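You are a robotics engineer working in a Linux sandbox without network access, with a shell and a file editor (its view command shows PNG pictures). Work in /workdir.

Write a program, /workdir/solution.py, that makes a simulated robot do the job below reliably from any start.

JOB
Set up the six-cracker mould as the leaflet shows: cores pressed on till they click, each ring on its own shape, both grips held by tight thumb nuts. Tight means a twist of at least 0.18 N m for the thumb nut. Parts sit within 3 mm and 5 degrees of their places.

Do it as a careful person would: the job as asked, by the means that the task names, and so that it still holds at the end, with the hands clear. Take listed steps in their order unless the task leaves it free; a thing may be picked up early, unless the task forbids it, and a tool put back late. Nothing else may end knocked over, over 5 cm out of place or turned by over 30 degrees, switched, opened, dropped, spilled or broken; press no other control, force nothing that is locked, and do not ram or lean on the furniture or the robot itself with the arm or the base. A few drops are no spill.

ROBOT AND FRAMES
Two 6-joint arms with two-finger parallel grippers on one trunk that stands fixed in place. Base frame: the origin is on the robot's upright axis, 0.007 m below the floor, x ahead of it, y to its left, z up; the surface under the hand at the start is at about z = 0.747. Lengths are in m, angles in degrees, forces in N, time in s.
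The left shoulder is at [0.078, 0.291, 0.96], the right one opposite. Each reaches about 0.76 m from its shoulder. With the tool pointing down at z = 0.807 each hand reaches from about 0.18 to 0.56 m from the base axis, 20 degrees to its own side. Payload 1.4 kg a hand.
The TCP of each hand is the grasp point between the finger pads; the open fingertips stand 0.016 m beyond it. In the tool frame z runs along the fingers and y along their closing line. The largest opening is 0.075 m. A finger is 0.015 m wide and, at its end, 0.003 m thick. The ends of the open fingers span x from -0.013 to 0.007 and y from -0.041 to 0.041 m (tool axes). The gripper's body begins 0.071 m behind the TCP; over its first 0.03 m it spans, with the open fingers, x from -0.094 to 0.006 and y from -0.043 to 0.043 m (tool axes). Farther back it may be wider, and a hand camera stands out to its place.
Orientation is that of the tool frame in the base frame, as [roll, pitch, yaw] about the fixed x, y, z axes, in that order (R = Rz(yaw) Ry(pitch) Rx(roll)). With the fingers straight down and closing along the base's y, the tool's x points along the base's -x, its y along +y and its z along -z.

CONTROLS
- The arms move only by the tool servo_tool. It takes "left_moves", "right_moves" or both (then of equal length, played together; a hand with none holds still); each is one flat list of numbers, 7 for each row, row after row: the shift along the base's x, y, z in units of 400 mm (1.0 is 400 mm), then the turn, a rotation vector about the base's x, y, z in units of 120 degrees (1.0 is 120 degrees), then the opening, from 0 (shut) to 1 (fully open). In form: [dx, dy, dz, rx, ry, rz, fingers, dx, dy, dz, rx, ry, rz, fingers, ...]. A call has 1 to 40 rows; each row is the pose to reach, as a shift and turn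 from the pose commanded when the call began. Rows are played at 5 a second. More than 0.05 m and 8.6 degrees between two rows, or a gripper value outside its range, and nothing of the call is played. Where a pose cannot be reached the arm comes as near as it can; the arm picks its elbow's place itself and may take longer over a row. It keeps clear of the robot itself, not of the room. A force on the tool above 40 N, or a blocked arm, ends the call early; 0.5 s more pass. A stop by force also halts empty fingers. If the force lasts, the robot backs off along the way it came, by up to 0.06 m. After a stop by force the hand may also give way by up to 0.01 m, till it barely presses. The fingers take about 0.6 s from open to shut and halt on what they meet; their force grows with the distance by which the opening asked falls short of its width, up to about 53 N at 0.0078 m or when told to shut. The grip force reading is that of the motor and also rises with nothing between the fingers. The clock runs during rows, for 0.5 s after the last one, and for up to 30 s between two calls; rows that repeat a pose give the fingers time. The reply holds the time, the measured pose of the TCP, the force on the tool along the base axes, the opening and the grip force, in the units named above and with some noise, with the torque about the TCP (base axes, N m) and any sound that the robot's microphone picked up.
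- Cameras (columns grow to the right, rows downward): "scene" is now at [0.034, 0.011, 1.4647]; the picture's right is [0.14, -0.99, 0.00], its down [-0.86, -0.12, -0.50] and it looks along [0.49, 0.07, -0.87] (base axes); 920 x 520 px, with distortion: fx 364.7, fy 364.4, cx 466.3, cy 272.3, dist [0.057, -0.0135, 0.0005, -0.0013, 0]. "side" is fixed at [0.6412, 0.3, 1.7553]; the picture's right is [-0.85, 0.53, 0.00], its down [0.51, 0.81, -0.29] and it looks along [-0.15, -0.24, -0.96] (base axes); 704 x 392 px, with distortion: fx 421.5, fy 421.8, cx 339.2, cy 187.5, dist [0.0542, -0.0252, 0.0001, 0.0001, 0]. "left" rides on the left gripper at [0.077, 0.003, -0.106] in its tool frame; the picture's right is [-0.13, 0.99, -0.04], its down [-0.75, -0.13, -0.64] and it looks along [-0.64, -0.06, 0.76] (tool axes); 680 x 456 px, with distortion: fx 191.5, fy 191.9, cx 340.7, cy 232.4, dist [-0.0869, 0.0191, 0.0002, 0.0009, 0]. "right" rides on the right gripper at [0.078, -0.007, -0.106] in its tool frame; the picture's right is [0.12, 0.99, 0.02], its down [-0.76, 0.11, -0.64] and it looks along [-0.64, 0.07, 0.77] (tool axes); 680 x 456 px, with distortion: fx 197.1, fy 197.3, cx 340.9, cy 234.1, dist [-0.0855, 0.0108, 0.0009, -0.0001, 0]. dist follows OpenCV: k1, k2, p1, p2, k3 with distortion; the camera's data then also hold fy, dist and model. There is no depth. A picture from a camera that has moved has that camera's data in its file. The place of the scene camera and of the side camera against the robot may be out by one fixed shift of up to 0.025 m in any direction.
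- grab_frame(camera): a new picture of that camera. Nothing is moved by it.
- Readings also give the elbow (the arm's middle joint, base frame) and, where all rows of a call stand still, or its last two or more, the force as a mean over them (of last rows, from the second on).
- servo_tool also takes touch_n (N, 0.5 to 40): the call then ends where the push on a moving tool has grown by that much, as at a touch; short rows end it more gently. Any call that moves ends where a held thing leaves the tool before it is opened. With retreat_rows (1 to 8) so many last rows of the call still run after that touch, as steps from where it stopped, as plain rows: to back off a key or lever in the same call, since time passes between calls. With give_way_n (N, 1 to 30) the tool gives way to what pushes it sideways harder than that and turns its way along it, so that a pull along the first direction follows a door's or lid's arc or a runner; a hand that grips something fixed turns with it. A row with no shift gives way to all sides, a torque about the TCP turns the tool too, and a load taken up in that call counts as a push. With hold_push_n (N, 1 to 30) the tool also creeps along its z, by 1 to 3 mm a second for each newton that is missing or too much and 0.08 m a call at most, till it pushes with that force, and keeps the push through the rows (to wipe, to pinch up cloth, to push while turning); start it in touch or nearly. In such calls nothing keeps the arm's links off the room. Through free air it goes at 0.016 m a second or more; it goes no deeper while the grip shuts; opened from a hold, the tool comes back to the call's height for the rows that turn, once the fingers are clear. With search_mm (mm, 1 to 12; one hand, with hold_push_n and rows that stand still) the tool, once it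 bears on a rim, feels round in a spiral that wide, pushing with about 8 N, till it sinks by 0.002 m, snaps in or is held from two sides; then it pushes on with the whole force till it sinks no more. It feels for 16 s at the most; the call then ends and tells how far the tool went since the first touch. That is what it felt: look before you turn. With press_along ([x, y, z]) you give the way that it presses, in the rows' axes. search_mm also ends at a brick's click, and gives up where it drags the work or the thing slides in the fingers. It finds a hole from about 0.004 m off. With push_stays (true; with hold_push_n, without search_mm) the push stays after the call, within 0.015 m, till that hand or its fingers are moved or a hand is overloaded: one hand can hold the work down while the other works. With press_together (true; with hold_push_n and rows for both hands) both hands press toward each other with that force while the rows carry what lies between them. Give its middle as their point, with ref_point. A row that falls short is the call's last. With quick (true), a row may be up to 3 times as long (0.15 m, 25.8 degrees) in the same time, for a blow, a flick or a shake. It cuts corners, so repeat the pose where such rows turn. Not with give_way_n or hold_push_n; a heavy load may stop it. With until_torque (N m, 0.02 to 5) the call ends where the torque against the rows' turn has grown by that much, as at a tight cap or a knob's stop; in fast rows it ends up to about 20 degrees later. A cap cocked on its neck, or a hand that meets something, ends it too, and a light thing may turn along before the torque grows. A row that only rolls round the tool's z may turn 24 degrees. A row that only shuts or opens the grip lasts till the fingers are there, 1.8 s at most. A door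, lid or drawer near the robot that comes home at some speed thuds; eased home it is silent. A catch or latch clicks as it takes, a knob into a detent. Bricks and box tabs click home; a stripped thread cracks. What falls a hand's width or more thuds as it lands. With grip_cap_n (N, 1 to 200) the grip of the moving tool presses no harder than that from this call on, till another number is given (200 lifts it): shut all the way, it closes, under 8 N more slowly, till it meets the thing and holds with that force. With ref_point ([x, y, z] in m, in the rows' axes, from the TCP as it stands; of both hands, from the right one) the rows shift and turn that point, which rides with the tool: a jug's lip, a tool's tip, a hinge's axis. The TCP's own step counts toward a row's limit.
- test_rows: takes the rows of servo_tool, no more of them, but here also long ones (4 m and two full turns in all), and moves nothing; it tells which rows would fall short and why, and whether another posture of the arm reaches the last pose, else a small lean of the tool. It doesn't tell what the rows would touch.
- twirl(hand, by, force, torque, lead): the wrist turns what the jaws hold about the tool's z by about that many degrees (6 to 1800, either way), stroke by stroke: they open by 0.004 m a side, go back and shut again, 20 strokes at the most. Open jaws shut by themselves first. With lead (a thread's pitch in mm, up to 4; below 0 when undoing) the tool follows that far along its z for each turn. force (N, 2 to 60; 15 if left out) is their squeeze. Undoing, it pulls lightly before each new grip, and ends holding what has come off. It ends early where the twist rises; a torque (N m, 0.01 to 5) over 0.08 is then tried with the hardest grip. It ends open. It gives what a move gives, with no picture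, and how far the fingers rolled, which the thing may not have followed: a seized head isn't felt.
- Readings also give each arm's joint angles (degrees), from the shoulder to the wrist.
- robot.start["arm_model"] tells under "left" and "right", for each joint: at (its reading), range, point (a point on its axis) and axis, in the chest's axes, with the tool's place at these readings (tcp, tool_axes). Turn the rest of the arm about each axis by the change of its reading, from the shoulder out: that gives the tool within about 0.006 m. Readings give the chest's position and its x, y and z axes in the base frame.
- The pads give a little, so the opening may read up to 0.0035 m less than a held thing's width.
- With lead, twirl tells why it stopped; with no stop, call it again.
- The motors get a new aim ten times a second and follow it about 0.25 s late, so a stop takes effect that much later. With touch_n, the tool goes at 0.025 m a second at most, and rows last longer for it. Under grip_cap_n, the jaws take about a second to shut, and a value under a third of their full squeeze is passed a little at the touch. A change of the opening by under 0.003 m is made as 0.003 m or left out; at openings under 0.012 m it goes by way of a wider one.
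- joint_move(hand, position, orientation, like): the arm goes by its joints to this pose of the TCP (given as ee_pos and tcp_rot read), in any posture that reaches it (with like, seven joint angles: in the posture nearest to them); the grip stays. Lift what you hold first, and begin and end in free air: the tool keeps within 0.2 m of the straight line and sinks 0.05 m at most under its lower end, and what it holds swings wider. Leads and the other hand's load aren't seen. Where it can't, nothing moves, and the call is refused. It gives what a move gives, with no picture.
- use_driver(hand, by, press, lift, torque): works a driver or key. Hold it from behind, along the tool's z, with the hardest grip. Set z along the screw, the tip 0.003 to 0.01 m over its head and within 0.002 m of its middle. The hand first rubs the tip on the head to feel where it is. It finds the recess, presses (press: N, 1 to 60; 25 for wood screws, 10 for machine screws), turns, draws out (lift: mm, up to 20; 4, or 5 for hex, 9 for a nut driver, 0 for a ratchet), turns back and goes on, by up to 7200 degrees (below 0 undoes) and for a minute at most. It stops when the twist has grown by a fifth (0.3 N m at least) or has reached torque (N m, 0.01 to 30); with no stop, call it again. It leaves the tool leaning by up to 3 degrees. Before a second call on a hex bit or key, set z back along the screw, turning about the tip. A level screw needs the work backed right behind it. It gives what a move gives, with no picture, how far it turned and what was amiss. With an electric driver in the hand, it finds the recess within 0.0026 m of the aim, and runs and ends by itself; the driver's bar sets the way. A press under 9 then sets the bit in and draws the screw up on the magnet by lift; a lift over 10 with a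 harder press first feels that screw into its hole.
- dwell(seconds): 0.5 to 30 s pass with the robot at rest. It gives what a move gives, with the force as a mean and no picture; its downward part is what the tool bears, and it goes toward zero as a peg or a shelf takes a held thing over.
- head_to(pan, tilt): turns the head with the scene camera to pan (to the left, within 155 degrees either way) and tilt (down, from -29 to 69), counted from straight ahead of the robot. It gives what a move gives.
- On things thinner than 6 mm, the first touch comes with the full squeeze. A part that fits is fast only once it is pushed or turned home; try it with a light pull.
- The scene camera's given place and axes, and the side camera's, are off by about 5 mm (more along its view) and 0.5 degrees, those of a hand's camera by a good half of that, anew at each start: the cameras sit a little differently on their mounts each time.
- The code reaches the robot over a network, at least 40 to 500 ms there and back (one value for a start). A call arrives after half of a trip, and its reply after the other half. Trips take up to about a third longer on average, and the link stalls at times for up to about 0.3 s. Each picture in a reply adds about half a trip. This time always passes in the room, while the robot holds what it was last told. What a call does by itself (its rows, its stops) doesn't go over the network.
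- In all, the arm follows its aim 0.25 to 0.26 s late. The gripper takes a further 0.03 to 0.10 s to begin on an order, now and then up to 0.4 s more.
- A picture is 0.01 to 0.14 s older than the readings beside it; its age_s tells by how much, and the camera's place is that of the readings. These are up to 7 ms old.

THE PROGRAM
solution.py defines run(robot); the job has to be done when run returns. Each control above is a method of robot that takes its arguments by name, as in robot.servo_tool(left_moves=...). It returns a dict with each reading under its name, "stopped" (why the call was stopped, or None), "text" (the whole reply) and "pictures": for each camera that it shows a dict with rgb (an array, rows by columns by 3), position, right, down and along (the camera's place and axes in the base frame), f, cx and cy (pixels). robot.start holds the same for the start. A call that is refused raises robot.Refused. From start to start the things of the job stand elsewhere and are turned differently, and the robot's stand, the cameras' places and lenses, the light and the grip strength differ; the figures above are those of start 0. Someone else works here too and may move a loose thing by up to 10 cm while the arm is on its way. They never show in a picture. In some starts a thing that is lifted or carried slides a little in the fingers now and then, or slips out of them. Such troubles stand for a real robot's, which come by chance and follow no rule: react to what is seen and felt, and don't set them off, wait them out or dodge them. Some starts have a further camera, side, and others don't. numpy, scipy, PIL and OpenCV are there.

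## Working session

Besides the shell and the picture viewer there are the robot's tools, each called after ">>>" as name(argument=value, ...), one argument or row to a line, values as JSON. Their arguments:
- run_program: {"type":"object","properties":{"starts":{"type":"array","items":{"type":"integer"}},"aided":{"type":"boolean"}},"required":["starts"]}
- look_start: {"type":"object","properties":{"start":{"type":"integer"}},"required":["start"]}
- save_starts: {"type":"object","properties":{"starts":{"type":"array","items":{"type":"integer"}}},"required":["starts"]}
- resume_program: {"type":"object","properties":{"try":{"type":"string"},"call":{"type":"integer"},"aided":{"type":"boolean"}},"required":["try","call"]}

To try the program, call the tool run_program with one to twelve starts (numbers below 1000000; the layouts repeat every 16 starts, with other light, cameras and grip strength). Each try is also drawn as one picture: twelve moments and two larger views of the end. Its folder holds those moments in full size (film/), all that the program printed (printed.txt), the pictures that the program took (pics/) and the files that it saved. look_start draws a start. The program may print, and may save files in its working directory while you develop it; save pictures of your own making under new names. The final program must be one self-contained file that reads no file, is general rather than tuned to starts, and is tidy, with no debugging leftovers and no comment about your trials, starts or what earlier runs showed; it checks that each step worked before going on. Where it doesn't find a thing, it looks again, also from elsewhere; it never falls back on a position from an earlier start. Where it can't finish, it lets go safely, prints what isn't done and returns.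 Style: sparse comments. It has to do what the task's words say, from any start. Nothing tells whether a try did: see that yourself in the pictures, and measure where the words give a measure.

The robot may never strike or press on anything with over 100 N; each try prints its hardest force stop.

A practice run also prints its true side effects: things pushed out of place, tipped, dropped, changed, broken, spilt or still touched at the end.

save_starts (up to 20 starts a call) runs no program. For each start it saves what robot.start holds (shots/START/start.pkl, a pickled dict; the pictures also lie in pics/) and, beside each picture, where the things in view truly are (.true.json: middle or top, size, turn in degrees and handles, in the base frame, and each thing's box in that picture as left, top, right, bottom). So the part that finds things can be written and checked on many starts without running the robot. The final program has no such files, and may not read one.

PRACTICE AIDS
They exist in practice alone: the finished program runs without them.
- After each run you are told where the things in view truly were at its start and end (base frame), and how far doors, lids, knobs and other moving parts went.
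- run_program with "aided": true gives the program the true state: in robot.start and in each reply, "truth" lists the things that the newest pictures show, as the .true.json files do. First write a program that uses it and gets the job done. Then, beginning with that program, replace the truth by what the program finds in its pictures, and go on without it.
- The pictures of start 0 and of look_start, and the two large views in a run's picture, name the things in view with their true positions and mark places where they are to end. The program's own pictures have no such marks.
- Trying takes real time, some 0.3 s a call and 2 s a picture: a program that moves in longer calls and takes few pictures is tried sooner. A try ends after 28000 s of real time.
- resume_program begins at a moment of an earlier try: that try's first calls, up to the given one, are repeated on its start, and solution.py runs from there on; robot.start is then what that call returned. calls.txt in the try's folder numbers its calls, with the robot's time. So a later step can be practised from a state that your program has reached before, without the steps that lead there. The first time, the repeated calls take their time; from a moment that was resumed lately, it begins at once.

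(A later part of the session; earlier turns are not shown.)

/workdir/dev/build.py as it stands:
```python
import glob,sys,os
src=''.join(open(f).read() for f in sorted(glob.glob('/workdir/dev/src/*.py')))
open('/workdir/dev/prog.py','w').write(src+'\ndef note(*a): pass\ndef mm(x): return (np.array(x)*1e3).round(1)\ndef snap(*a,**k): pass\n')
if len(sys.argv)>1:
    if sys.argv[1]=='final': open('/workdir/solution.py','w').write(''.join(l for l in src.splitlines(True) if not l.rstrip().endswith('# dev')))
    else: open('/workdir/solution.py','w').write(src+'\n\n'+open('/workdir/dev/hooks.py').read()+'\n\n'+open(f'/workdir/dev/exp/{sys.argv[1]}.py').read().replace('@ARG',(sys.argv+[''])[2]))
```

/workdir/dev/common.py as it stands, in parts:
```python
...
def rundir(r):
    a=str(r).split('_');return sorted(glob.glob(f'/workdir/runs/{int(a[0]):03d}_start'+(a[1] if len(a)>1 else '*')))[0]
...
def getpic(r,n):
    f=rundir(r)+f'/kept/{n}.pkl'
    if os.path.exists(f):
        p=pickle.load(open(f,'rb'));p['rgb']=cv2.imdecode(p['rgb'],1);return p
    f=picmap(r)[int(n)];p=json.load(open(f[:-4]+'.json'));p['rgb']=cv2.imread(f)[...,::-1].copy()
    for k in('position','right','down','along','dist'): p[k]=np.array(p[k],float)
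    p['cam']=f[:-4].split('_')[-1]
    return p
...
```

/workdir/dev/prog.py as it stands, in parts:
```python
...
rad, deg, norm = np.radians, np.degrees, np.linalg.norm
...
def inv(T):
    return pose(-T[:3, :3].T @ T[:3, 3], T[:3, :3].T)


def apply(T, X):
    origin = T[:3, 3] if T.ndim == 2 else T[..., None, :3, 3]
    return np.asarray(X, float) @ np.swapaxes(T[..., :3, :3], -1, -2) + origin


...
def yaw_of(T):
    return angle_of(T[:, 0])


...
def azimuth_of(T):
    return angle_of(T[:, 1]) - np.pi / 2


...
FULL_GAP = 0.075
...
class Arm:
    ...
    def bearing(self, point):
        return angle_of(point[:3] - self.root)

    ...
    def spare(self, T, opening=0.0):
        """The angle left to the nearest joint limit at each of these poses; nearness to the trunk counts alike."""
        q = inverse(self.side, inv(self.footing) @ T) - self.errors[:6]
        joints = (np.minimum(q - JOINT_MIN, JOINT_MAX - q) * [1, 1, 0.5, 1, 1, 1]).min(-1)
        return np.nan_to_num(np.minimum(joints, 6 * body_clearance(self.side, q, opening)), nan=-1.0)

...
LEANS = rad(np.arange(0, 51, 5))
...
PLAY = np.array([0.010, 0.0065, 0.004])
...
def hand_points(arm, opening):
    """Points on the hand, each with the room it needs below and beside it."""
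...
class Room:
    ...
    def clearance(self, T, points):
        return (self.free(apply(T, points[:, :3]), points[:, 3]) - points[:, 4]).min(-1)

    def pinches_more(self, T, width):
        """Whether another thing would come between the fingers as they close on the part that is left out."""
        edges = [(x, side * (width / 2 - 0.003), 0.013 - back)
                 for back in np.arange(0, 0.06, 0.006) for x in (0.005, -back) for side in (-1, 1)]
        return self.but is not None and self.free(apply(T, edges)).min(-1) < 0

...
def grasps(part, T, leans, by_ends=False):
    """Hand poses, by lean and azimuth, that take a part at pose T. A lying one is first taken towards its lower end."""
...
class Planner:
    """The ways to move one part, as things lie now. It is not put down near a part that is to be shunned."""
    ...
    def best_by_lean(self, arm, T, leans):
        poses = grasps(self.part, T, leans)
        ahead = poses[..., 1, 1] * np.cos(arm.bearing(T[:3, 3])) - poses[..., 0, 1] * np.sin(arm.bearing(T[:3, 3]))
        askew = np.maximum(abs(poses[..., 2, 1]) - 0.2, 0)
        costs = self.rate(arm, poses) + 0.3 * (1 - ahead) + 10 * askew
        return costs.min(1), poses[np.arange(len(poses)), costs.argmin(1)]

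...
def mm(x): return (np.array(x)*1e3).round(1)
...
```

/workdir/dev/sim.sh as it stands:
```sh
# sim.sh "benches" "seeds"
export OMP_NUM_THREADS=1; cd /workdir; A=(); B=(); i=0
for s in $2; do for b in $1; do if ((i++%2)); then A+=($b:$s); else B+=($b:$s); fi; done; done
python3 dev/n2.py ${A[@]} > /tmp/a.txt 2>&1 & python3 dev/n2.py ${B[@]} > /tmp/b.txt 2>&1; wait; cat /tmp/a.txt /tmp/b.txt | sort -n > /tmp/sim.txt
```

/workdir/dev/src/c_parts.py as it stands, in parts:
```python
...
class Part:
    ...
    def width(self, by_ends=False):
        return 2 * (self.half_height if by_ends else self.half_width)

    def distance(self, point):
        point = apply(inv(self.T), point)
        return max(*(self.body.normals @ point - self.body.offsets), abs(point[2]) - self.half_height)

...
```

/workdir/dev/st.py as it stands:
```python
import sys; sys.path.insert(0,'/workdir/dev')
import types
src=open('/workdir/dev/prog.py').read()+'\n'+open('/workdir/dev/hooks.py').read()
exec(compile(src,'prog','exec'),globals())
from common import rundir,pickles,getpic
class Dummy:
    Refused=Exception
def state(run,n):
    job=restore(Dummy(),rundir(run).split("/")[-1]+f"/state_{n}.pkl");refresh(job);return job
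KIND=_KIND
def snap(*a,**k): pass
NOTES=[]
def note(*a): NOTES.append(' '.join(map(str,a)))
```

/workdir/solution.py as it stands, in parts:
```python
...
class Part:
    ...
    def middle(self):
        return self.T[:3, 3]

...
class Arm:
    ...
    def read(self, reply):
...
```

```bash
cd /workdir && cat dev/q7.py | head -40; ls dev/w*.py; for f in dev/w3.py dev/w4.py dev/w6.py dev/w7.py; do [ -f $f ] && echo "== $f" && head -30 $f; done; ls tries 2>/dev/null | tail -30; ls
```

```text
# tighten: plate-based point vs direct nut fit
from st import *
import st,glob,re
def hand_view(job,L,run,n):
    p=getpic(run,n);a=job.arms[p['cam']=='right'];m=max(k for k in L if k<n and a.name+'_ee_pos' in L[k][2]);a.held=None;a.read(L[m][2])
    return a,a.view(p,a.q,0,a.gap)
if __name__=='__main__':
  ims=[]
  for d in sorted(glob.glob('runs/040_*')):
    run='40_'+d.split('start')[1];L={n:(name,k,r) for n,name,k,r in pickles(d+'/log.pkl')};o=[]
    for l in open(d+'/notes.txt'):
        if l.startswith('STATE'): s=int(l.split()[1])
        if l.startswith('tighten'):
            job=state(run,s);B=job.bench;seat=[x for x in B.steps[3] if str(x).startswith(l.split()[1])][0]
            n=min(k for k in L if k>s and L[k][0]=='grab_frame');a,v=hand_view(job,L,run,n)
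            P=job.plate_seen(v)@seat.place;f=Fit([v],seat.part.shape,P,[.005,.005,.001,1e-3,1e-3,1e-3],(),(12,8,5,3,2));R=rot_z(azimuth_of(v.tool))
            o.append(f"{n} {mm((P-B.plate@seat.place)[:3,3]@R).round()} nut{mm((f.T-P)[:2,3]@R[:2,:2]).round()}")
    print(run,*o[:3],sep=' | ')
dev/w1.py
dev/w2.py
dev/w3.py
dev/w4.py
dev/w5.py
== dev/w3.py
# does a stop / joint_move of one arm reset the other arm's aim? (idle arm's force reading before and after)
from common import *
import glob
for d in sorted(glob.glob('/workdir/runs/042_*'))[:6]:
    L=[e for e in pickles(d+'/log.pkl') if 'left_ee_pos' in e[3]]
    last={}
    for i,(n,name,k,r) in enumerate(L):
        moved=[a for a in ('left','right') if a+'_moves' in k or k.get('hand')==a]
        for a in moved: last[a]=True
        if len(moved)==1 and r.get('stopped') and i+4<len(L):
            o='left' if moved[0]=='right' else 'right'
            if last.get(o):
                last[o]=False
                print(d[-3:],n,r['stopped'][30:60],[(e[1][:2],round(float(np.linalg.norm(e[3][o+'_contact_force'])),1)) for e in L[i-3:i+5]])
== dev/w4.py
from common import *
import glob,collections
S=collections.defaultdict(list)
for d in sorted(glob.glob('/workdir/runs/03[1-8]_*')+glob.glob('/workdir/runs/04[0-2]_*')):
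    try:L=[e for e in pickles(d+'/log.pkl') if 'left_ee_pos' in e[3]]
    except Exception: continue
    mv=lambda k,a:a+'_moves' in k or k.get('hand')==a
    for i,(n,name,k,r) in enumerate(L):
        if i<4 or i+4>len(L): continue
        kind=name+(' stop '+r['stopped'].split(':')[1][:22] if r.get('stopped') and ':' in r['stopped'] else ' stop' if r.get('stopped') else ' short' if 'out of reach' in r['text'] else '')
        if name=='joint_move' and any(e[3].get('stopped') or 'out of reach' in e[3]['text'] for e in L[i-4:i]): continue
        for o in ('left','right'):
            if any(mv(e[2],o) for e in L[i-4:i+4]): continue
            a,b=(np.linalg.norm(np.mean([e[3][o+'_contact_force'] for e in x],0)) for x in (L[i-4:i],L[i:i+(1 if 'short' in kind else 4)]))
            if a>1.8: S[kind].append((a,b))
for k,v in S.items(): print(k,len(v),np.mean(v,0).round(1))
dev
notes.txt
pics
runs
shots
solution.py
start0
```

```bash
cd /workdir && time python3 dev/w4.py; df -h . | tail -1; ls runs | tail -5
```

```text
servo_tool 16248 [2.5 2.5]
dwell 704 [2.5 2.5]
servo_tool short 2 [2.9 2.8]
servo_tool stop  the torque grew by th 19 [2.4 0.4]
servo_tool stop  the force on the tool 2 [2.4 0.2]
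joint_move 5 [2.4 2.5]
servo_tool stop  the held thing left t 6 [2.9 0.6]
/dev/vda        252G   18G   64G  22% /
044_start154
044_start155
046_start152
046_start168
046_start184
real	0m7.559s
user	0m7.561s
sys	0m0.084s
```

```bash
cd /workdir && time bash dev/sim.sh "164 165 134 167 168 137 106 171 173 174 143 112 177 178 179" "1"; cut -c1-200 /tmp/sim.txt; echo; cut -c1-200 dev/sim_base.txt
```

```text
106:1 ok 6s  ce5 c2 slide-110 c2 t15/154 t30/140 slide107
112:1 ok 7s  c2 c2 n2 ce5 c4 c2 slide-115 c3 t15/154 t40/126 slide112
134:1 ok 6s  c5 c3 c7! c3 c4 c4 t15/154 t15/154
137:1 ok 7s  n2 c4 c3 c3 c3 slide-135 c2 c2 c2 c2 t15/154 t35/126 slide131
143:1 ok 6s  c2 ce5 c2 slide-125 c4 p2 g2 t15/154 t40/126 slide121
164:1 ok 7s  c4 c4 c3 c5 c3 y3 t20/154 t15/154
165:1 ok 7s  c3 c2 c2 slide-125 c6 c2 t15/154 t25/126 slide121
167:1 ok 8s  ce6 c4 c5 slide-55 c2 c2 c3 t15/154 t35/140 slide56
168:1 ok 7s  c2 ce5 c2 c3 c2 c2 t25/154 t15/154
171:1 ok 10s  c3 ce5 ce5 c2 slide-75 c4 c3 c2 gr2 g3 t15/154 t25/140 slide75
173:1 ok 4s  ce5 slide-100 c2 t15/154 t15/154 slide98
174:1 ok 10s  c2 n2 c3 c5 c5 c2 slide-115 c2 c2 c2 t15/154 t30/126 slide112
177:1 ok 9s  ce6 ce7 ce6 ce6 c5 RAKE-6.6/239of360 0.708>0.660@45>30 slide-60 c3 c2 c3 c2 c2 t15/154 t15/154 slide61
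178:1 ok 9s  ce5 ce5 c2 c2 c3 RAKE-3.4/26of540 0.769>0.732@50>43 RAKE-6.5/324of540 0.695>0.647@45>30 slide-135 c5 c2 t15/154 t35/126 slide131
179:1 ok 8s  c3 c4! c2 slide-135 c3 c3 t15/154 t20/140 slide131

106:1 ok 6s  ce5 c2 slide-110 c2 t15/154 t30/140 slide97
112:1 ok 8s  c2 c2 n2 ce5 c4 c2 slide-115 c3 t15/154 t40/126 slide102
134:1 ok 7s  c5 c3 c7! c3 c4 c4 t15/154 t15/154
137:1 ok 8s  n2 c4 c3 c3 c3 slide-135 c2 c2 c2 c2 t15/154 t35/126 slide121
143:1 ok 6s  c2 ce5 c2 slide-125 c4 p2 g2 t15/154 t40/126 slide111
164:1 ok 8s  c4 c4 c3 c5 c3 y3 t20/154 t15/154
165:1 ok 7s  c3 c2 c2 slide-125 c6 c2 t15/154 t25/126 slide111
167:1 ok 9s  ce6 c4 c5 slide-55 c2 c2 c3 t15/154 t35/140 slide46
168:1 ok 8s  c2 ce5 c2 c3 c2 c2 t25/154 t15/154
171:1 ok 11s  c3 ce5 ce5 c2 slide-75 c4 c3 c2 gr2 g3 t15/154 t25/140 slide65
173:1 ok 5s  ce5 slide-100 c2 t15/154 t15/154 slide88
174:1 ok 11s  c2 n2 c3 c5 c5 c2 slide-115 c2 c2 c2 t15/154 t30/126 slide102
177:1 ok 9s  ce6 ce7 ce6 ce6 c5 RAKE-6.6/239of360 0.708>0.660@45>30 slide-60 c3 c2 c3 c2 c2 t15/154 t15/154 slide51
178:1 ok 10s  ce5 ce5 c2 c2 c3 RAKE-3.4/26of540 0.769>0.732@50>43 RAKE-6.5/324of540 0.695>0.647@45>30 slide-135 c5 c2 t15/154 t35/126 slide121
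179:1 ok 9s  c3 c4! c2 slide-135 c3 c3 t15/154 t20/140 slide121
real	0m58.309s
user	1m49.614s
sys	0m1.557s
```

```bash
cd /workdir && cp -r dev/src dev/src_v14 && python3 dev/build.py full "{'limit':7000,'troubles':8}" && python3 -c "import ast;ast.parse(open('solution.py').read())" && cat dev/exp/full.py | head -50
```

```text
def run(robot):
    robot = Logged(robot, pics=True); t0 = _time.time(); start = int(_os.getcwd().split('start')[-1]); arg = """@ARG"""
    opt = eval(arg) if arg.startswith('{') else {'state': arg} if arg else {}
    robot.limit = opt.get('limit', 1e9); globals()['MOST_SETBACKS'] = opt.get('troubles', 4)
    try:
        if 'state' in opt:
            st = opt['state']; job = restore(robot, st[start] if isinstance(st, dict) else st); refresh(job); exec(opt.get('do', ''), dict(globals(), job=job, B=job.bench, only=lambda i: (job.work(lambda: all(s.finished for s in job.bench.steps[i]), job.advance, job.bench.steps[i]), 1 / 0)))
        else: job = Job(robot); job.prepare()
        if start in opt.get('flip', ()):
            real = is_reversed; globals()['is_reversed'] = lambda v, p: real(v, p) != (p.kind == 'nut')
            nut = min((p for p in job.bench.loose if p.kind == 'nut'), key=lambda p: p.middle[1] * (-1) ** start)
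            for _ in range(4):
                if not job.attempt(job.inspect, nut) or nut.upright or not job.attempt(job.deliver, nut, []): break
            globals()['is_reversed'] = real; nut.inspected = False; note('FLIPPED', robot.n)
        job.skip = opt.get(start, 0)
        job.assemble()
    except Exception: note(_tb.format_exc()); print(_tb.format_exc()[-200:])
    note('END calls', robot.n, 't', robot.last.get('t'), 'real %.0f cpu %.0f' % (_time.time() - t0, _time.process_time()), 'not done:', [str(s) for s in job.bench.seats if not s.done])
```

>>> run_program(
  starts=[152,168,184,150],
  aided=true,
)

```text
start 152: the program ran to its end; ended at 1995 s after 970 calls; force stops 0; side effects: none; picture: runs/047_start152/film.png
truly, at the start (base frame, m): round ring middle [0.728, 0.065, 0.763], turned -46.0 degrees; six-sided ring middle [0.63, -0.36, 0.763], turned -85.0 degrees; square ring middle [0.581, 0.121, 0.763], turned 152.0 degrees; round ring middle [0.508, -0.363, 0.763], turned 65.0 degrees; six-sided ring middle [0.653, 0.072, 0.763], turned 95.0 degrees; square ring middle [0.694, -0.394, 0.763], turned 58.0 degrees; wooden grip middle [0.515, -0.062, 0.763], turned 98.0 degrees; wooden grip middle [0.514, -0.244, 0.763], turned 91.0 degrees; mould core middle [0.421, -0.003, 0.753], turned -99.0 degrees; mould core middle [0.405, -0.082, 0.753], turned 113.0 degrees; mould core middle [0.435, -0.131, 0.762], turned 28.0 degrees; mould core middle [0.478, -0.139, 0.766], turned 131.0 degrees; mould core middle [0.481, -0.26, 0.762], turned 22.0 degrees; mould core middle [0.45, -0.307, 0.762], turned 28.0 degrees; thumb nut middle [0.427, 0.056, 0.754], turned -147.0 degrees; thumb nut middle [0.44, -0.378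, 0.761], turned -8.0 degrees
truly, at the end (base frame, m): round ring middle [0.613, -0.071, 0.779], turned -75.0 degrees; six-sided ring middle [0.606, -0.146, 0.779], turned -95.0 degrees; square ring middle [0.69, -0.078, 0.778], turned 86.0 degrees; round ring middle [0.677, -0.228, 0.778], turned 67.0 degrees; six-sided ring middle [0.684, -0.153, 0.778], turned 26.0 degrees; square ring middle [0.601, -0.222, 0.779], turned 85.0 degrees; wooden grip middle [0.657, -0.008, 0.778], turned 175.0 degrees; wooden grip middle [0.633, -0.291, 0.778], turned -5.0 degrees; mould core middle [0.677, -0.228, 0.788], turned 99.0 degrees; mould core middle [0.613, -0.071, 0.788], turned -167.0 degrees; mould core middle [0.6, -0.222, 0.788], turned -148.0 degrees; mould core middle [0.607, -0.146, 0.788], turned 130.0 degrees; mould core middle [0.69, -0.078, 0.788], turned -137.0 degrees; mould core middle [0.684, -0.153, 0.788], turned -124.0 degrees; thumb nut middle [0.657, -0.009, 0.795], turned -17.0 degrees; thumb nut middle [0.633, -0.291, 0.795], turned 83.0 degrees
Trying again: a core is not where it was seen

start 168: the program ran to its end; ended at 1766 s after 969 calls; force stops 0; side effects: none; picture: runs/047_start168/film.png
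truly, at the start (base frame, m): round ring middle [0.728, 0.065, 0.763], turned -46.0 degrees; six-sided ring middle [0.63, -0.36, 0.763], turned -85.0 degrees; square ring middle [0.581, 0.121, 0.763], turned 152.0 degrees; round ring middle [0.508, -0.363, 0.763], turned 65.0 degrees; six-sided ring middle [0.653, 0.072, 0.763], turned 95.0 degrees; square ring middle [0.694, -0.394, 0.763], turned 58.0 degrees; wooden grip middle [0.515, -0.062, 0.763], turned 98.0 degrees; wooden grip middle [0.514, -0.244, 0.763], turned 91.0 degrees; mould core middle [0.421, -0.003, 0.753], turned -99.0 degrees; mould core middle [0.405, -0.082, 0.753], turned 113.0 degrees; mould core middle [0.435, -0.131, 0.762], turned 28.0 degrees; mould core middle [0.478, -0.139, 0.766], turned 131.0 degrees; mould core middle [0.481, -0.26, 0.762], turned 22.0 degrees; mould core middle [0.45, -0.307, 0.762], turned 28.0 degrees; thumb nut middle [0.427, 0.056, 0.754], turned -147.0 degrees; thumb nut middle [0.44, -0.378, 0.761], turned -8.0 degrees
truly, at the end (base frame, m): round ring middle [0.618, -0.069, 0.779], turned -75.0 degrees; six-sided ring middle [0.612, -0.144, 0.779], turned -94.0 degrees; square ring middle [0.696, -0.074, 0.778], turned 86.0 degrees; round ring middle [0.684, -0.225, 0.778], turned 71.0 degrees; six-sided ring middle [0.69, -0.15, 0.778], turned 26.0 degrees; square ring middle [0.607, -0.22, 0.779], turned 86.0 degrees; wooden grip middle [0.662, -0.006, 0.778], turned 176.0 degrees; wooden grip middle [0.641, -0.289, 0.778], turned -4.0 degrees; mould core middle [0.696, -0.075, 0.788], turned 95.0 degrees; mould core middle [0.618, -0.069, 0.788], turned -152.0 degrees; mould core middle [0.607, -0.22, 0.788], turned -140.0 degrees; mould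 core middle [0.613, -0.144, 0.788], turned 129.0 degrees; mould core middle [0.69, -0.15, 0.788], turned 148.0 degrees; mould core middle [0.685, -0.225, 0.788], turned 176.0 degrees; thumb nut middle [0.662, -0.006, 0.795], turned -19.0 degrees; thumb nut middle [0.641, -0.288, 0.795], turned 91.0 degrees

start 184: the program ran to its end; ended at 1109 s after 655 calls; force stops 0; side effects: none; picture: runs/047_start184/film.png
truly, at the start (base frame, m): round ring middle [0.728, 0.065, 0.763], turned -46.0 degrees; six-sided ring middle [0.63, -0.36, 0.763], turned -85.0 degrees; square ring middle [0.581, 0.121, 0.763], turned 152.0 degrees; round ring middle [0.508, -0.363, 0.763], turned 65.0 degrees; six-sided ring middle [0.653, 0.072, 0.763], turned 95.0 degrees; square ring middle [0.694, -0.394, 0.763], turned 58.0 degrees; wooden grip middle [0.515, -0.062, 0.763], turned 98.0 degrees; wooden grip middle [0.514, -0.244, 0.763], turned 91.0 degrees; mould core middle [0.421, -0.003, 0.753], turned -99.0 degrees; mould core middle [0.405, -0.082, 0.753], turned 113.0 degrees; mould core middle [0.435, -0.131, 0.762], turned 28.0 degrees; mould core middle [0.478, -0.139, 0.766], turned 131.0 degrees; mould core middle [0.481, -0.26, 0.762], turned 22.0 degrees; mould core middle [0.45, -0.307, 0.762], turned 28.0 degrees; thumb nut middle [0.427, 0.056, 0.754], turned -147.0 degrees; thumb nut middle [0.44, -0.378, 0.761], turned -8.0 degrees
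truly, at the end (base frame, m): round ring middle [0.504, -0.061, 0.779], turned -81.0 degrees; six-sided ring middle [0.498, -0.138, 0.779], turned -95.0 degrees; square ring middle [0.581, -0.068, 0.779], turned 85.0 degrees; round ring middle [0.568, -0.219, 0.779], turned 85.0 degrees; six-sided ring middle [0.575, -0.144, 0.779], turned 25.0 degrees; square ring middle [0.491, -0.213, 0.779], turned 85.0 degrees; wooden grip middle [0.548, 0.001, 0.779], turned 175.0 degrees; wooden grip middle [0.427, -0.21, 0.763], turned 88.0 degrees; mould core middle [0.582, -0.069, 0.788], turned 88.0 degrees; mould core middle [0.504, -0.062, 0.788], turned -169.0 degrees; mould core middle [0.492, -0.213, 0.788], turned -136.0 degrees; mould core middle [0.498, -0.137, 0.788], turned 131.0 degrees; mould core middle [0.575, -0.144, 0.788], turned -73.0 degrees; mould core middle [0.569, -0.219, 0.788], turned -163.0 degrees; thumb nut middle [0.396, 0.143, 0.761], turned -81.0 degrees; thumb nut middle [0.327, -0.37, 0.761], turned -8.0 degrees
Trying again: no part for the right grip can be had
Trying again: no part for the right grip can be had
Trying again: no part for the right grip can be had
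Trying again: no part for the right grip can be had
Trying again: no part for the right grip can be had
Trying again: no part for the right grip can be had
Trying again: no part for the right grip can be had
Trying again: no part for the right grip can be had
on(*arguments)
    ~~~~~~^^^^^^^^^^^^
  File "solution.py", line 2360, in advance
    raise Trouble(f"no part for the {seats[0]} can be had")
<run_path>.Trouble: no part for the right grip can be had

start 150: the program ran to its end; ended at 1688 s after 826 calls; force stops 0; side effects: none; picture: runs/047_start150/film.png
truly, at the start (base frame, m): round ring middle [0.696, 0.31, 0.76], turned -23.0 degrees; six-sided ring middle [0.636, -0.218, 0.76], turned -76.0 degrees; square ring middle [0.463, 0.271, 0.76], turned -60.0 degrees; round ring middle [0.583, 0.294, 0.76], turned -171.0 degrees; six-sided ring middle [0.513, -0.242, 0.76], turned -154.0 degrees; square ring middle [0.721, -0.154, 0.76], turned -98.0 degrees; wooden grip middle [0.488, 0.125, 0.76], turned -113.0 degrees; wooden grip middle [0.502, -0.054, 0.76], turned 114.0 degrees; mould core middle [0.381, 0.198, 0.759], turned 108.0 degrees; mould core middle [0.385, 0.132, 0.759], turned 9.0 degrees; mould core middle [0.413, 0.08, 0.763], turned -142.0 degrees; mould core middle [0.428, -0.01, 0.763], turned 91.0 degrees; mould core middle [0.447, -0.06, 0.763], turned -136.0 degrees; mould core middle [0.446, -0.114, 0.763], turned 116.0 degrees; thumb nut middle [0.378, 0.283, 0.758], turned 103.0 degrees; thumb nut middle [0.442, -0.204, 0.758], turned 163.0 degrees
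truly, at the end (base frame, m): round ring middle [0.653, -0.024, 0.776], turned -67.0 degrees; six-sided ring middle [0.647, 0.051, 0.776], turned -84.0 degrees; square ring middle [0.639, 0.126, 0.776], turned -84.0 degrees; round ring middle [0.562, 0.119, 0.776], turned 147.0 degrees; six-sided ring middle [0.569, 0.043, 0.776], turned -85.0 degrees; square ring middle [0.576, -0.032, 0.776], turned -84.0 degrees; wooden grip middle [0.621, -0.094, 0.775], turned -174.0 degrees; wooden grip middle [0.594, 0.188, 0.775], turned -175.0 degrees; mould core middle [0.639, 0.126, 0.785], turned -111.0 degrees; mould core middle [0.562, 0.118, 0.785], turned -159.0 degrees; mould core middle [0.569, 0.043, 0.785], turned -119.0 degrees; mould core middle [0.654, -0.024, 0.785], turned 80.0 degrees; mould core middle [0.646, 0.051, 0.785], turned -116.0 degrees; mould core middle [0.577, -0.032, 0.785], turned 95.0 degrees; thumb nut middle [0.594, 0.187, 0.792], turned 41.0 degrees; thumb nut middle [0.621, -0.093, 0.792], turned 120.0 degrees
```

```bash
cd /workdir && cp dev/final_v13.py solution.py; grep -n "" runs/047_start184/notes.txt | grep -n -i -E "grip|TROUBLE|sweep|STATE|audit|weed" | cut -d: -f2- | cut -c1-230 | tail -60
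```

```text
6:STATE 61 0 0 0 0
20:STATE 86 0 0 0 0
33:STATE 108 0 0 0 0
47:STATE 131 0 0 0 0
61:STATE 155 0 0 0 0
76:STATE 180 0 0 0 0
83:STATE 200 0 0 0 0
101:STATE 228 1 0 0 0
124:STATE 266 2 0 0 0
146:STATE 302 3 0 0 0
176:STATE 352 4 0 0 0
208:STATE 407 5 0 0 0
237:STATE 457 6 0 0 0
250:STATE 478 6 1 0 0
267:STATE 506 6 2 0 0
280:STATE 527 6 3 0 0
293:STATE 548 6 4 0 0
306:STATE 569 6 5 0 0
319:STATE 590 6 6 0 0
320:MOVE 590 grip [ 425.7 -211.9  763.7] tilt 0 cost inf False
321:MOVE 590 grip [402.3 -55.  763.7] tilt 0 cost 0.4 ('left', 25, -82, 'left grip', [546.0, 0.4, 789.0], -4, 24)
323:  locate grip [ 0. -0. -0.] tilt 0 merit 0.94
324:  locate grip [-0.1 -0.   0.1] tilt 0 merit 0.89
330:  peck 604 grip [-0.6 -1.6 29.9] aimed 0.0 drift [0. 0.] moved [0.6 1.5] motor [-0.1 -0.  27.4]
332:  peck 608 grip [ 0.3  1.  19.2] aimed 0.0 drift [ 0. -0.] moved [-0.4 -0.6] motor [-0.2  0.4 17.2]
334:  wiggle 611 grip [-0.9  1.4  0.6]
335:  confirm 615 left grip [ 0.2  0.8 -0.3] tilt 0.1 merit 0.84
337:STATE 618 6 6 1 0
338:MOVE 618 grip [ 425.7 -211.6  763.7] tilt 0 cost inf False
339:  locate grip [ 0.1  1.9 -0.1] tilt 0 merit 0.93
341:STATE 623 6 6 1 0
342:MOVE 623 grip [ 425.9 -209.8  763.6] tilt 0 cost inf False
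343:TROUBLE 623 no part for the right grip can be had ['advance']
345:STATE 627 6 6 1 0
346:MOVE 627 grip [ 425.9 -209.8  763.6] tilt 0 cost inf False
347:TROUBLE 627 no part for the right grip can be had ['advance']
349:STATE 631 6 6 1 0
350:MOVE 631 grip [ 425.9 -209.8  763.6] tilt 0 cost inf False
351:TROUBLE 631 no part for the right grip can be had ['advance']
353:STATE 635 6 6 1 0
354:MOVE 635 grip [ 425.9 -209.8  763.6] tilt 0 cost inf False
355:TROUBLE 635 no part for the right grip can be had ['advance']
357:STATE 639 6 6 1 0
358:MOVE 639 grip [ 425.9 -209.8  763.6] tilt 0 cost inf False
359:TROUBLE 639 no part for the right grip can be had ['advance']
361:STATE 643 6 6 1 0
362:MOVE 643 grip [ 425.9 -209.8  763.6] tilt 0 cost inf False
363:TROUBLE 643 no part for the right grip can be had ['advance']
365:STATE 647 6 6 1 0
366:MOVE 647 grip [ 425.9 -209.8  763.6] tilt 0 cost inf False
367:TROUBLE 647 no part for the right grip can be had ['advance']
369:STATE 651 6 6 1 0
370:MOVE 651 grip [ 425.9 -209.8  763.6] tilt 0 cost inf False
371:TROUBLE 651 no part for the right grip can be had ['advance']
373:STATE 655 6 6 1 0
374:MOVE 655 grip [ 425.9 -209.8  763.6] tilt 0 cost inf False
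375:TROUBLE 655 no part for the right grip can be had ['advance']
390:    raise Trouble(f"no part for the {seats[0]} can be had")
391:<run_path>.Trouble: no part for the right grip can be had
393:END calls 655 t 1108.8 real 1338 cpu 58 not done: ['right grip', 'left nut', 'right nut']
```

```bash
cd /workdir && cat dev/st.py dev/common.py; cat dev/hooks.py
```

```text
import sys; sys.path.insert(0,'/workdir/dev')
import types
src=open('/workdir/dev/prog.py').read()+'\n'+open('/workdir/dev/hooks.py').read()
exec(compile(src,'prog','exec'),globals())
from common import rundir,pickles,getpic
class Dummy:
    Refused=Exception
def state(run,n):
    job=restore(Dummy(),rundir(run).split("/")[-1]+f"/state_{n}.pkl");refresh(job);return job
KIND=_KIND
def snap(*a,**k): pass
NOTES=[]
def note(*a): NOTES.append(' '.join(map(str,a)))
import pickle,json,glob,numpy as np,cv2
np.set_printoptions(precision=4,suppress=True,linewidth=160)
def load(s): return pickle.load(open(f'/workdir/shots/{s}/start.pkl','rb'))
def truth(s):
    th={}
    for f in glob.glob(f'/workdir/shots/{s}/pics/*.true.json'):
        for t in json.load(open(f))['things']: th[(t['name'],tuple(t['centre']))]=t
    return [th[k] for k in sorted(th)]
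def proj(p,X):
    R=np.array([p['right'],p['down'],p['along']]);c=(X-np.array(p['position']))@R.T
    x=c[...,0]/c[...,2];y=c[...,1]/c[...,2];k1,k2,p1,p2,k3=p['dist'];r=x*x+y*y;g=1+k1*r+k2*r*r+k3*r**3
    return np.stack([p['f']*(x*g+2*p1*x*y+p2*(r+2*x*x))+p['cx'],p['fy']*(y*g+p1*(r+2*y*y)+2*p2*x*y)+p['cy']],-1)
def ortho(p,z,x0,x1,y0,y1,res):
    xs=np.arange(x1,x0,-res);ys=np.arange(y1,y0,-res)
    X,Y=np.meshgrid(xs,ys,indexing='ij')
    uv=proj(p,np.stack([X,Y,np.full_like(X,z)],-1)).astype(np.float32)
    return cv2.remap(p['rgb'],uv[...,0],uv[...,1],cv2.INTER_CUBIC)
import os
def rundir(r):
    a=str(r).split('_');return sorted(glob.glob(f'/workdir/runs/{int(a[0]):03d}_start'+(a[1] if len(a)>1 else '*')))[0]
def picmap(r):
    run=rundir(r);fs=[f for f in sorted(glob.glob(run+'/pics/*.png'),key=lambda f:int(os.path.basename(f).split('_')[0])) if not os.path.basename(f).startswith('000')]
    ns=[int(l.split()[0]) for l in open(run+'/calls.txt') if 'grab_frame' in l]
    return dict(zip(ns[len(ns)-len(fs):],fs))
def getpic(r,n):
    f=rundir(r)+f'/kept/{n}.pkl'
    if os.path.exists(f):
        p=pickle.load(open(f,'rb'));p['rgb']=cv2.imdecode(p['rgb'],1);return p
    f=picmap(r)[int(n)];p=json.load(open(f[:-4]+'.json'));p['rgb']=cv2.imread(f)[...,::-1].copy()
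    for k in('position','right','down','along','dist'): p[k]=np.array(p[k],float)
    p['cam']=f[:-4].split('_')[-1]
    return p
def pickles(f):
    out=[]
    with open(f,'rb') as h:
        while True:
            try: out.append(pickle.load(h))
            except EOFError: return out
# ======== dev only
import pickle as _pk, os as _os, time as _time, traceback as _tb
np.set_printoptions(precision=4, suppress=True, linewidth=170)
class Logged:
    def __init__(s, r, pics=False):
        _R[0] = s; s._t0 = _time.time(); s.limit = 1e9; s._pics = pics; s._r = r; s.start = r.start; s.Refused = r.Refused; s.n = 0; s.truth = r.start.get('truth'); s.last = r.start
        s._f = open('log.pkl', 'wb'); _pk.dump((0, 'start', {}, {a: b for a, b in r.start.items() if a != 'pictures'}), s._f)
    def __getattr__(s, name):
        def call(**k):
            if _time.time() - s._t0 > s.limit: raise RuntimeError('time limit')
            s.n += 1
            try: r = getattr(s._r, name)(**k)
            except s.Refused as e:
                _pk.dump((s.n, name, k, {'refused': str(e)}), s._f); s._f.flush(); raise
            if r.get('truth'): s.truth = r['truth']
            if s._pics and name == 'grab_frame':
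                p = dict(r['pictures'][k['camera']]); p['rgb'] = cv2.imencode('.png', np.asarray(p['rgb'], np.uint8))[1]; p['cam'] = k['camera']
                _os.makedirs('kept', exist_ok=True); _pk.dump(p, open(f'kept/{s.n}.pkl', 'wb'))
            if 'left_ee_pos' in r: s.last = r
            _pk.dump((s.n, name, k, {a: b for a, b in r.items() if a != 'pictures'}), s._f); s._f.flush()
            return r
        return call
def note(*a):
    with open('notes.txt', 'a') as f: print(*a, file=f)
def keep(name, x):
    with open(name + '.pkl', 'ab') as f: _pk.dump(x, f)
class _P(_pk.Pickler):
    def persistent_id(s, o):
        if isinstance(o, Logged): return '#robot'
        if isinstance(o, type) and globals().get(o.__name__) is o and o.__module__ == Logged.__module__: return o.__name__
    def reducer_override(s, o):
        if type(o).__module__ == Logged.__module__ and globals().get(type(o).__name__) is type(o):
            import copyreg; return copyreg._reconstructor, (type(o), object, None), o.__dict__
        return NotImplemented
def save(job, label=''):
    r = job.robot; r.dwell(seconds=0.5)
    with open(f'state_{r.n}.pkl', 'wb') as f: _P(f).dump(job)
    note('STATE', r.n, label)
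def restore(robot, path):
    class U(_pk.Unpickler):
        def persistent_load(s, i): return robot if i == '#robot' else globals()[i]
    robot.n = int(path.split('_')[-1][:-4])
    return U(open('/workdir/runs/' + path, 'rb')).load()
def mm(x): return (np.array(x) * 1e3).round(1)
_R = [None]
def snap(view, items, label, half=None):
    try:
        pts = [view.project(apply(T, outline(view, shape, T, gap=2.0)[0])) for shape, T in items]
        al = np.vstack(pts); H, W = view.blind.shape; al = al[(al[:, 0] > 0) & (al[:, 0] < W) & (al[:, 1] > 0) & (al[:, 1] < H)]
        c = (al.min(0) + al.max(0)) / 2 if len(al) else np.array([W, H]) / 2
        h = int(half or (max(np.ptp(al, axis=0).max() * 0.55 + 15, 36) if len(al) else 200)); S = 480 if half else 240
        x0, y0 = int(c[0]) - h, int(c[1]) - h; k = S / (2 * h)
        im = np.pad(view.rgb[..., ::-1].astype(np.uint8), ((600, 600), (600, 600), (0, 0)))[y0 + 600:y0 + 2 * h + 600, x0 + 600:x0 + 2 * h + 600]
        im = cv2.resize(im, (S, S), interpolation=cv2.INTER_CUBIC)
        for u in (al - [x0, y0] + .5) * k - .5: cv2.circle(im, tuple((u * 16).astype(int)), 8, (255, 255, 0), -1, cv2.LINE_AA, 4)
        n = _R[0].n; cv2.putText(im, f'{n} {label}', (3, 14), 0, 0.45, (0, 255, 0), 1, cv2.LINE_AA)
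        _os.makedirs('snaps', exist_ok=True); i = len(_os.listdir('snaps'))
        cv2.imwrite(f'snaps/{i:04d}_{n}_{label.split()[0]}.jpg', im, [cv2.IMWRITE_JPEG_QUALITY, 88])
    except Exception as e: note('snap failed', e)
_KIND = {'mould core': 'core', 'thumb nut': 'nut', 'wooden grip': 'grip', 'round ring': 'yellow', 'square ring': 'green', 'six-sided ring': 'pink'}
def audit(cell):
    T = [t for t in cell.robot.truth or [] if t['name'] in _KIND]; B = cell.bench; pairs = []
    for t in T:
        c = [p for p in B.parts if p.kind == _KIND[t['name']]]
        if c: pairs.append((t, min(c, key=lambda p: norm(p.middle - t['centre']))))
    if not pairs: return
    d = np.median([p.middle - t['centre'] for t, p in pairs], 0); out = []; used = []
    for t in T:
        c = [p for p in B.parts if p.kind == _KIND[t['name']] and p not in used and norm(p.middle - d - t['centre']) < 0.014]
        if c: used.append(min(c, key=lambda p: norm(p.middle - d - t['centre'])))
        else: out.append(f"MISSED {_KIND[t['name']]} {t['centre']} t{t['tilt']}")
    out += [f'EXTRA {p.kind} {p.middle.round(3)}' for p in B.loose if p not in used]
    if out: note('audit', cell.robot.n, '; '.join(out))
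def refresh(job):
    for p in job.bench.parts:
        q = Part(p.kind, job.bench.k, p.T)
        for a, b in q.__dict__.items():
            if a in ('shape', 'body', 'bulk', 'pinch', 'half_height') or a not in p.__dict__: setattr(p, a, b)
    for pal in [job.palette] + [a.palette for a in job.arms]: pal.update()
    for a in job.arms: a.errors = np.r_[a.errors, np.zeros(30 - len(a.errors))]; a.__dict__.setdefault('width', 0.075)
    job.setbacks, job.whim = 0, np.random.default_rng(0)
    job.bench.__dict__.setdefault('home', job.bench.board); job.bench.__dict__.setdefault('strip', 0.04)
    for s, t in zip(job.bench.seats, sum(leaflet_steps(job.bench.k), [])):
        for a, b in t.__dict__.items():
            if a not in ('part', 'done'): setattr(s, a, b)
```

```bash
cd /workdir && cat > dev/x1.py <<'EOF'
from st import *
job=state('47_184',627);B=job.bench
g=[p for p in B.loose if p.kind=='grip'][0];print('grip',mm(g.middle),deg(yaw_of(g.T)),'k',B.k,'plate',mm(B.plate[:3,3]),deg(yaw_of(B.plate)),'in plate',mm(apply(inv(B.plate),g.middle)))
print([(p.kind,mm(p.middle)) for p in B.loose])
pl=Planner(B,job.hands,g)
for arm in job.hands:
    P=grasps(g,g.T,LEANS)
    print(arm.name,'dist',arm.distance(g.middle),'bearing',deg(arm.bearing(g.middle)),'az',[deg(azimuth_of(T)).round() for T in P[0]])
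    print(' spare',deg(arm.spare(P)).round(1).T)
    for op in np.clip(g.width()+2*PLAY,0,FULL_GAP):
        print(' clear',mm(pl.room.clearance(P,hand_points(arm,op))).T.tolist())
    print(' pinch',pl.room.pinches_more(P,g.width()).T.astype(int))
    print(' seat',pl.best_by_lean(arm,B.plate@B.steps[2][1].place,LEANS)[0])
p=getpic('47_184',626) if os.path.exists(rundir('47_184')+'/kept/626.pkl') else None
EOF
sed -i '1a import os' dev/x1.py; python3 dev/x1.py; sed -n 620,630p runs/047_start184/calls.txt | cut -c1-100; ls runs/047_start184/snaps | tail -3
```

```text
grip [ 425.9 -209.8  763.6] 88.41929280934555 k 0.9734858326662065 plate [ 536.  -140.9  775.4] -4.764363499334044 in plate [-104.   -77.8  -11.8]
[('grip', array([ 425.9, -209.8,  763.6])), ('nut', array([ 325.4, -370.2,  761.3])), ('nut', array([393.8, 142.5, 761.3]))]
left dist 0.6249277976285876 bearing -55.093143424487685 az [np.float64(88.0), np.float64(-92.0)]
 spare [[-57.3 -57.3 -57.3 -57.3 -57.3 -57.3 -57.3 -57.3 -57.3 -57.3 -57.3]
 [-57.3 -57.3 -57.3 -57.3 -57.3 -57.3 -57.3 -57.3   6.4  13.1  17.7]]
 clear [[-1.3, -1.3, -1.3, -1.3, -1.3, -1.3, -1.7, -3.3, -3.3, -3.3, -2.6], [-1.3, -1.3, -1.3, -1.3, -1.3, -1.3, -1.7, -1.8, -3.3, -3.3, -1.8]]
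 clear [[-1.3, -1.3, -1.3, -1.3, -1.3, -1.3, -1.7, -1.8, -1.8, -1.8, -1.7], [-1.3, -1.3, -1.3, -1.3, -1.3, -1.3, -1.7, -1.7, -1.7, -1.7, -1.7]]
 clear [[-1.3, -1.3, -1.3, -1.3, -1.3, -1.3, -1.7, -1.7, -1.7, -1.7, -1.7], [-1.3, -1.3, -1.3, -1.3, -1.3, -1.3, -1.7, -1.7, -1.7, -1.7, -1.7]]
 pinch [[0 0 0 0 0 0 0 0 0 0 0]
 [0 0 0 0 0 0 0 0 0 0 0]]
 seat [inf inf inf inf inf inf inf inf inf inf inf]
right dist 0.38538085163873004 bearing 13.374891190170926 az [np.float64(88.0), np.float64(-92.0)]
 spare [[ 31.   29.8  28.9  28.   27.3  26.7  26.3  26.1  26.   26.1  25.4]
 [ 19.   16.7  14.2  11.7   8.9   5.9   2.8  -0.7  -4.5  -8.6 -13.1]]
 clear [[-1.3, -1.3, -1.3, -1.3, -1.3, -1.3, -1.7, -3.3, -3.3, -3.3, -2.6], [-1.3, -1.3, -1.3, -1.3, -1.3, -1.3, -1.7, -1.8, -3.3, -3.3, -1.8]]
 clear [[-1.3, -1.3, -1.3, -1.3, -1.3, -1.3, -1.7, -1.8, -1.8, -1.8, -1.7], [-1.3, -1.3, -1.3, -1.3, -1.3, -1.3, -1.7, -1.7, -1.7, -1.7, -1.7]]
 clear [[-1.3, -1.3, -1.3, -1.3, -1.3, -1.3, -1.7, -1.7, -1.7, -1.7, -1.7], [-1.3, -1.3, -1.3, -1.3, -1.3, -1.3, -1.7, -1.7, -1.7, -1.7, -1.7]]
 pinch [[0 0 0 0 0 0 0 0 0 0 0]
 [0 0 0 0 0 0 0 0 0 0 0]]
 seat [0.6123 0.4894 0.2792 0.0889 0.2666 0.3437 0.3385 0.0669 0.2768 0.3678 0.3436]
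620 1064.6 s grab_frame
621 1068.0 s servo_tool
622 1068.3 s grab_frame
623 1070.3 s dwell
624 1071.7 s dwell
625 1072.9 s dwell
626 1073.2 s grab_frame
627 1075.0 s dwell
628 1076.5 s dwell
629 1077.7 s dwell
630 1077.9 s grab_frame
0286_650_survey.jpg
0287_654_plate.jpg
0288_654_survey.jpg
```

```bash
cd /workdir; md5sum solution.py; grep -E "^(plate|slide|k )|gone|at plate" runs/047_start184/notes.txt | cut -c1-200 | head -40; cat > dev/x2.py <<'EOF'
# gap between each grip and the plate's near edge, by state
from st import *
import glob,os
for d in sorted(glob.glob('runs/047_*')+glob.glob('runs/04[0-2]_*')):
    run=str(int(d[5:8]))+'_'+d.split('start')[1];out=[]
    S=[(int(l.split()[1]),l.split()[2:]) for l in open(d+'/notes.txt') if l.startswith('STATE')]
    pick=[S[0][0]]+[n for n,c in S if c==['1','0','0','0']][:1]+[n for n,c in S if c[1]=='6'][:1]
    for n in pick:
        B=state(run,n).bench
        G=sorted([p for p in B.loose if p.kind=='grip'],key=lambda p:p.middle[1])
        out.append(' '.join('%3.0f/%3.0f'%(-1e3*(apply(inv(B.plate),g.points)[:,0].max()+B.k*.085),-1e3*(apply(inv(B.plate),g.middle)[0]+g.half_width+B.k*.085)) for g in G)+' d%3.0f'%(B.drawn*1e3))
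    print(run,'L%2d'%(int(run.split('_')[1])%16),' | '.join(out))
EOF
python3 dev/x2.py | sort -k2,3
```

```text
9fc2474612a664a2b7fd97b4af5fabb4  solution.py
plate [-0.1  0.  -0.   0.  -0.   0.1] 0.98
k 0.973 draw 0.135 board [166.8 301.7] strip 37.0
plate [ 0.1 -0.  -0.   0.  -0.   0. ] 0.98
plate [ 0. -0.  0.  0. -0. -0.] 0.98
plate [ 0.   0.  -0.   0.  -0.   0.2] 0.98
plate [-0.  -0.  -0.   0.  -0.  -0.2] 0.98
plate [-0.   0.  -0.   0.  -0.   1.2] 0.98
plate [ 0.1  0.  -0.   0.  -0.  -0.3] 0.98
  at plate [-1.6  0.4 -1.4]
slide -135.1 left 45.0 5.4 board [ 593.3 -142.5]
  at plate [ 0.9 -0.7 -0. ]
slide -135.1 right 45.0 5.1 board [ 593.3 -142.5]
  gone [-134.6    8.    -5.2] [[10.1, -3.2, 4.4], [10.7, -0.5, 2.4]]
plate [ -0.4   0.1   0.    0.   -0.  -12.1] 0.97
plate [-0.  -0.   0.   0.   0.   0.1] 0.97
plate [-0.   0.   0.   0.   0.   0.1] 0.96
plate [0.  0.1 0.  0.  0.  0.1] 0.96
plate [ 0.1 -0.1  0.   0.  -0.   0.6] 0.95
plate [ 0.   0.1  0.   0.  -0.  -0.7] 0.94
plate [-0.1 -0.  -0.   0.   0.   1.3] 0.94
plate [-0.2  0.  -0.   0.   0.  -2.2] 0.9
plate [ 0.  -0.1 -0.   0.   0.   0.3] 0.87
plate [ 0.2 -0.1  0.   0.   0.   2.1] 0.86
plate [-0.  -0.1  0.   0.   0.  -0.6] 0.83
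plate [-0.5 -0.1  0.   0.  -0.  -2. ] 0.83
plate [ 0.   0.2  0.   0.  -0.  -2.4] 0.8
plate [-0.4  0.5  0.   0.   0.   2.5] 0.84
plate [ 0.2 -0.1  0.   0.   0.   0.2] 0.84
plate [-0.1  0.   0.   0.   0.  -0.2] 0.84
plate [ 0.1 -0.   0.   0.  -0.   0.5] 0.83
plate [-0.  -0.   0.   0.   0.  -0.8] 0.83
plate [-0.   0.1  0.   0.   0.   0.7] 0.84
plate [-0.1 -0.   0.   0.   0.  -0.5] 0.82
plate [0.  0.1 0.  0.  0.  1.1] 0.83
plate [ 0.  -0.   0.   0.   0.  -0.8] 0.84
plate [-0.1 -0.1  0.   0.   0.  -0.2] 0.84Traceback (most recent call last):
  File "/workdir/dev/x2.py", line 9, in <module>
    B=state(run,n).bench
      ~~~~~^^^^^^^
  File "/workdir/dev/st.py", line 9, in state
    job=restore(Dummy(),rundir(run).split("/")[-1]+f"/state_{n}.pkl");refresh(job);return job
  File "prog", line 2482, in restore
FileNotFoundError: [Errno 2] No such file or directory: '/workdir/runs/040_start100/state_59.pkl'
```

View /workdir/runs/047_start184/snaps/0288_654_survey.jpg

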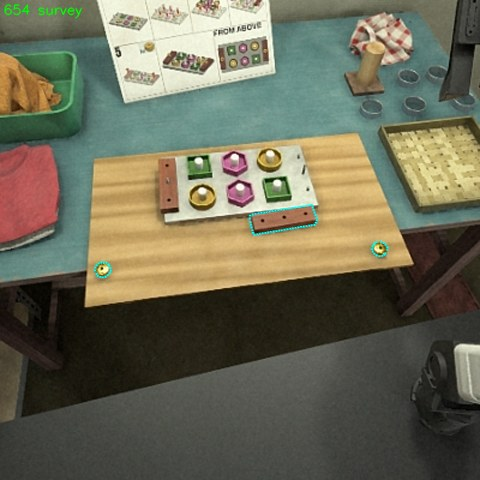

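```bash
cd /workdir && sed -i 's|^    S=\[(int(l.split()\[1\]),l.split()\[2:\]) for l in open(d+./notes.txt.) if l.startswith(.STATE.)\]|&\n    S=[s for s in S if os.path.exists(d+f"/state_{s[0]}.pkl")]\n    if not S: continue|' dev/x2.py && sed -i "s|glob.glob('runs/04\[0-2\]_\*')|glob.glob('runs/04[0-2]_*')+glob.glob('runs/037_*')|" dev/x2.py && python3 dev/x2.py | sort -k2,3
```

```text
37_80 L 0  d  0 |  d -0
41_112 L 0  44/ 52  16/ 32 d -0 |  44/ 52  16/ 32 d -0
37_81 L 1  74/ 74  46/ 47 d  0
37_82 L 2  45/ 51  36/ 37 d -0 |  45/ 51  36/ 37 d -0 |  46/ 52  37/ 38 d -0
40_98 L 2  d -0 |  d -0
41_114 L 2  d  0 |  d  0
41_116 L 4  23/ 27  13/ 47 d -0
37_85 L 5  52/ 53  21/ 53 d  0 |  d115
37_86 L 6  32/ 51  21/ 49 d -0
47_150 L 6  32/ 51  21/ 48 d -0 |   0/ 18   0/ 21 d 70 |   1/ 18   0/ 21 d 70
37_87 L 7  24/ 43  51/ 57 d  0 |  16/ 36  43/ 49 d 63
37_88 L 8  39/ 44  44/ 56 d -0
41_120 L 8  38/ 44  44/ 57 d  0
47_152 L 8  40/ 45  44/ 57 d  0 |  22/ 28  28/ 41 d116 |  20/ 27  28/ 41 d116
47_168 L 8  39/ 45  44/ 57 d  0 |  28/ 33  33/ 46 d117 |  27/ 33  33/ 46 d117
47_184 L 8  39/ 45  44/ 57 d  0 |   1/  5  28/ 41 d113 |   1/  4  28/ 41 d113
37_89 L 9  35/ 53  48/ 59 d  0 |  d 82
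37_91 L11  49/ 53  20/ 31 d -0 |  28/ 32   1/ 10 d 99
37_92 L12  39/ 54  13/ 28 d  0
37_93 L13  28/ 30  14/ 21 d -0 |  23/ 25   9/ 17 d 55
40_110 L14   1/ 11  25/ 27 d113
37_95 L15  19/ 55  14/ 33 d -0
```

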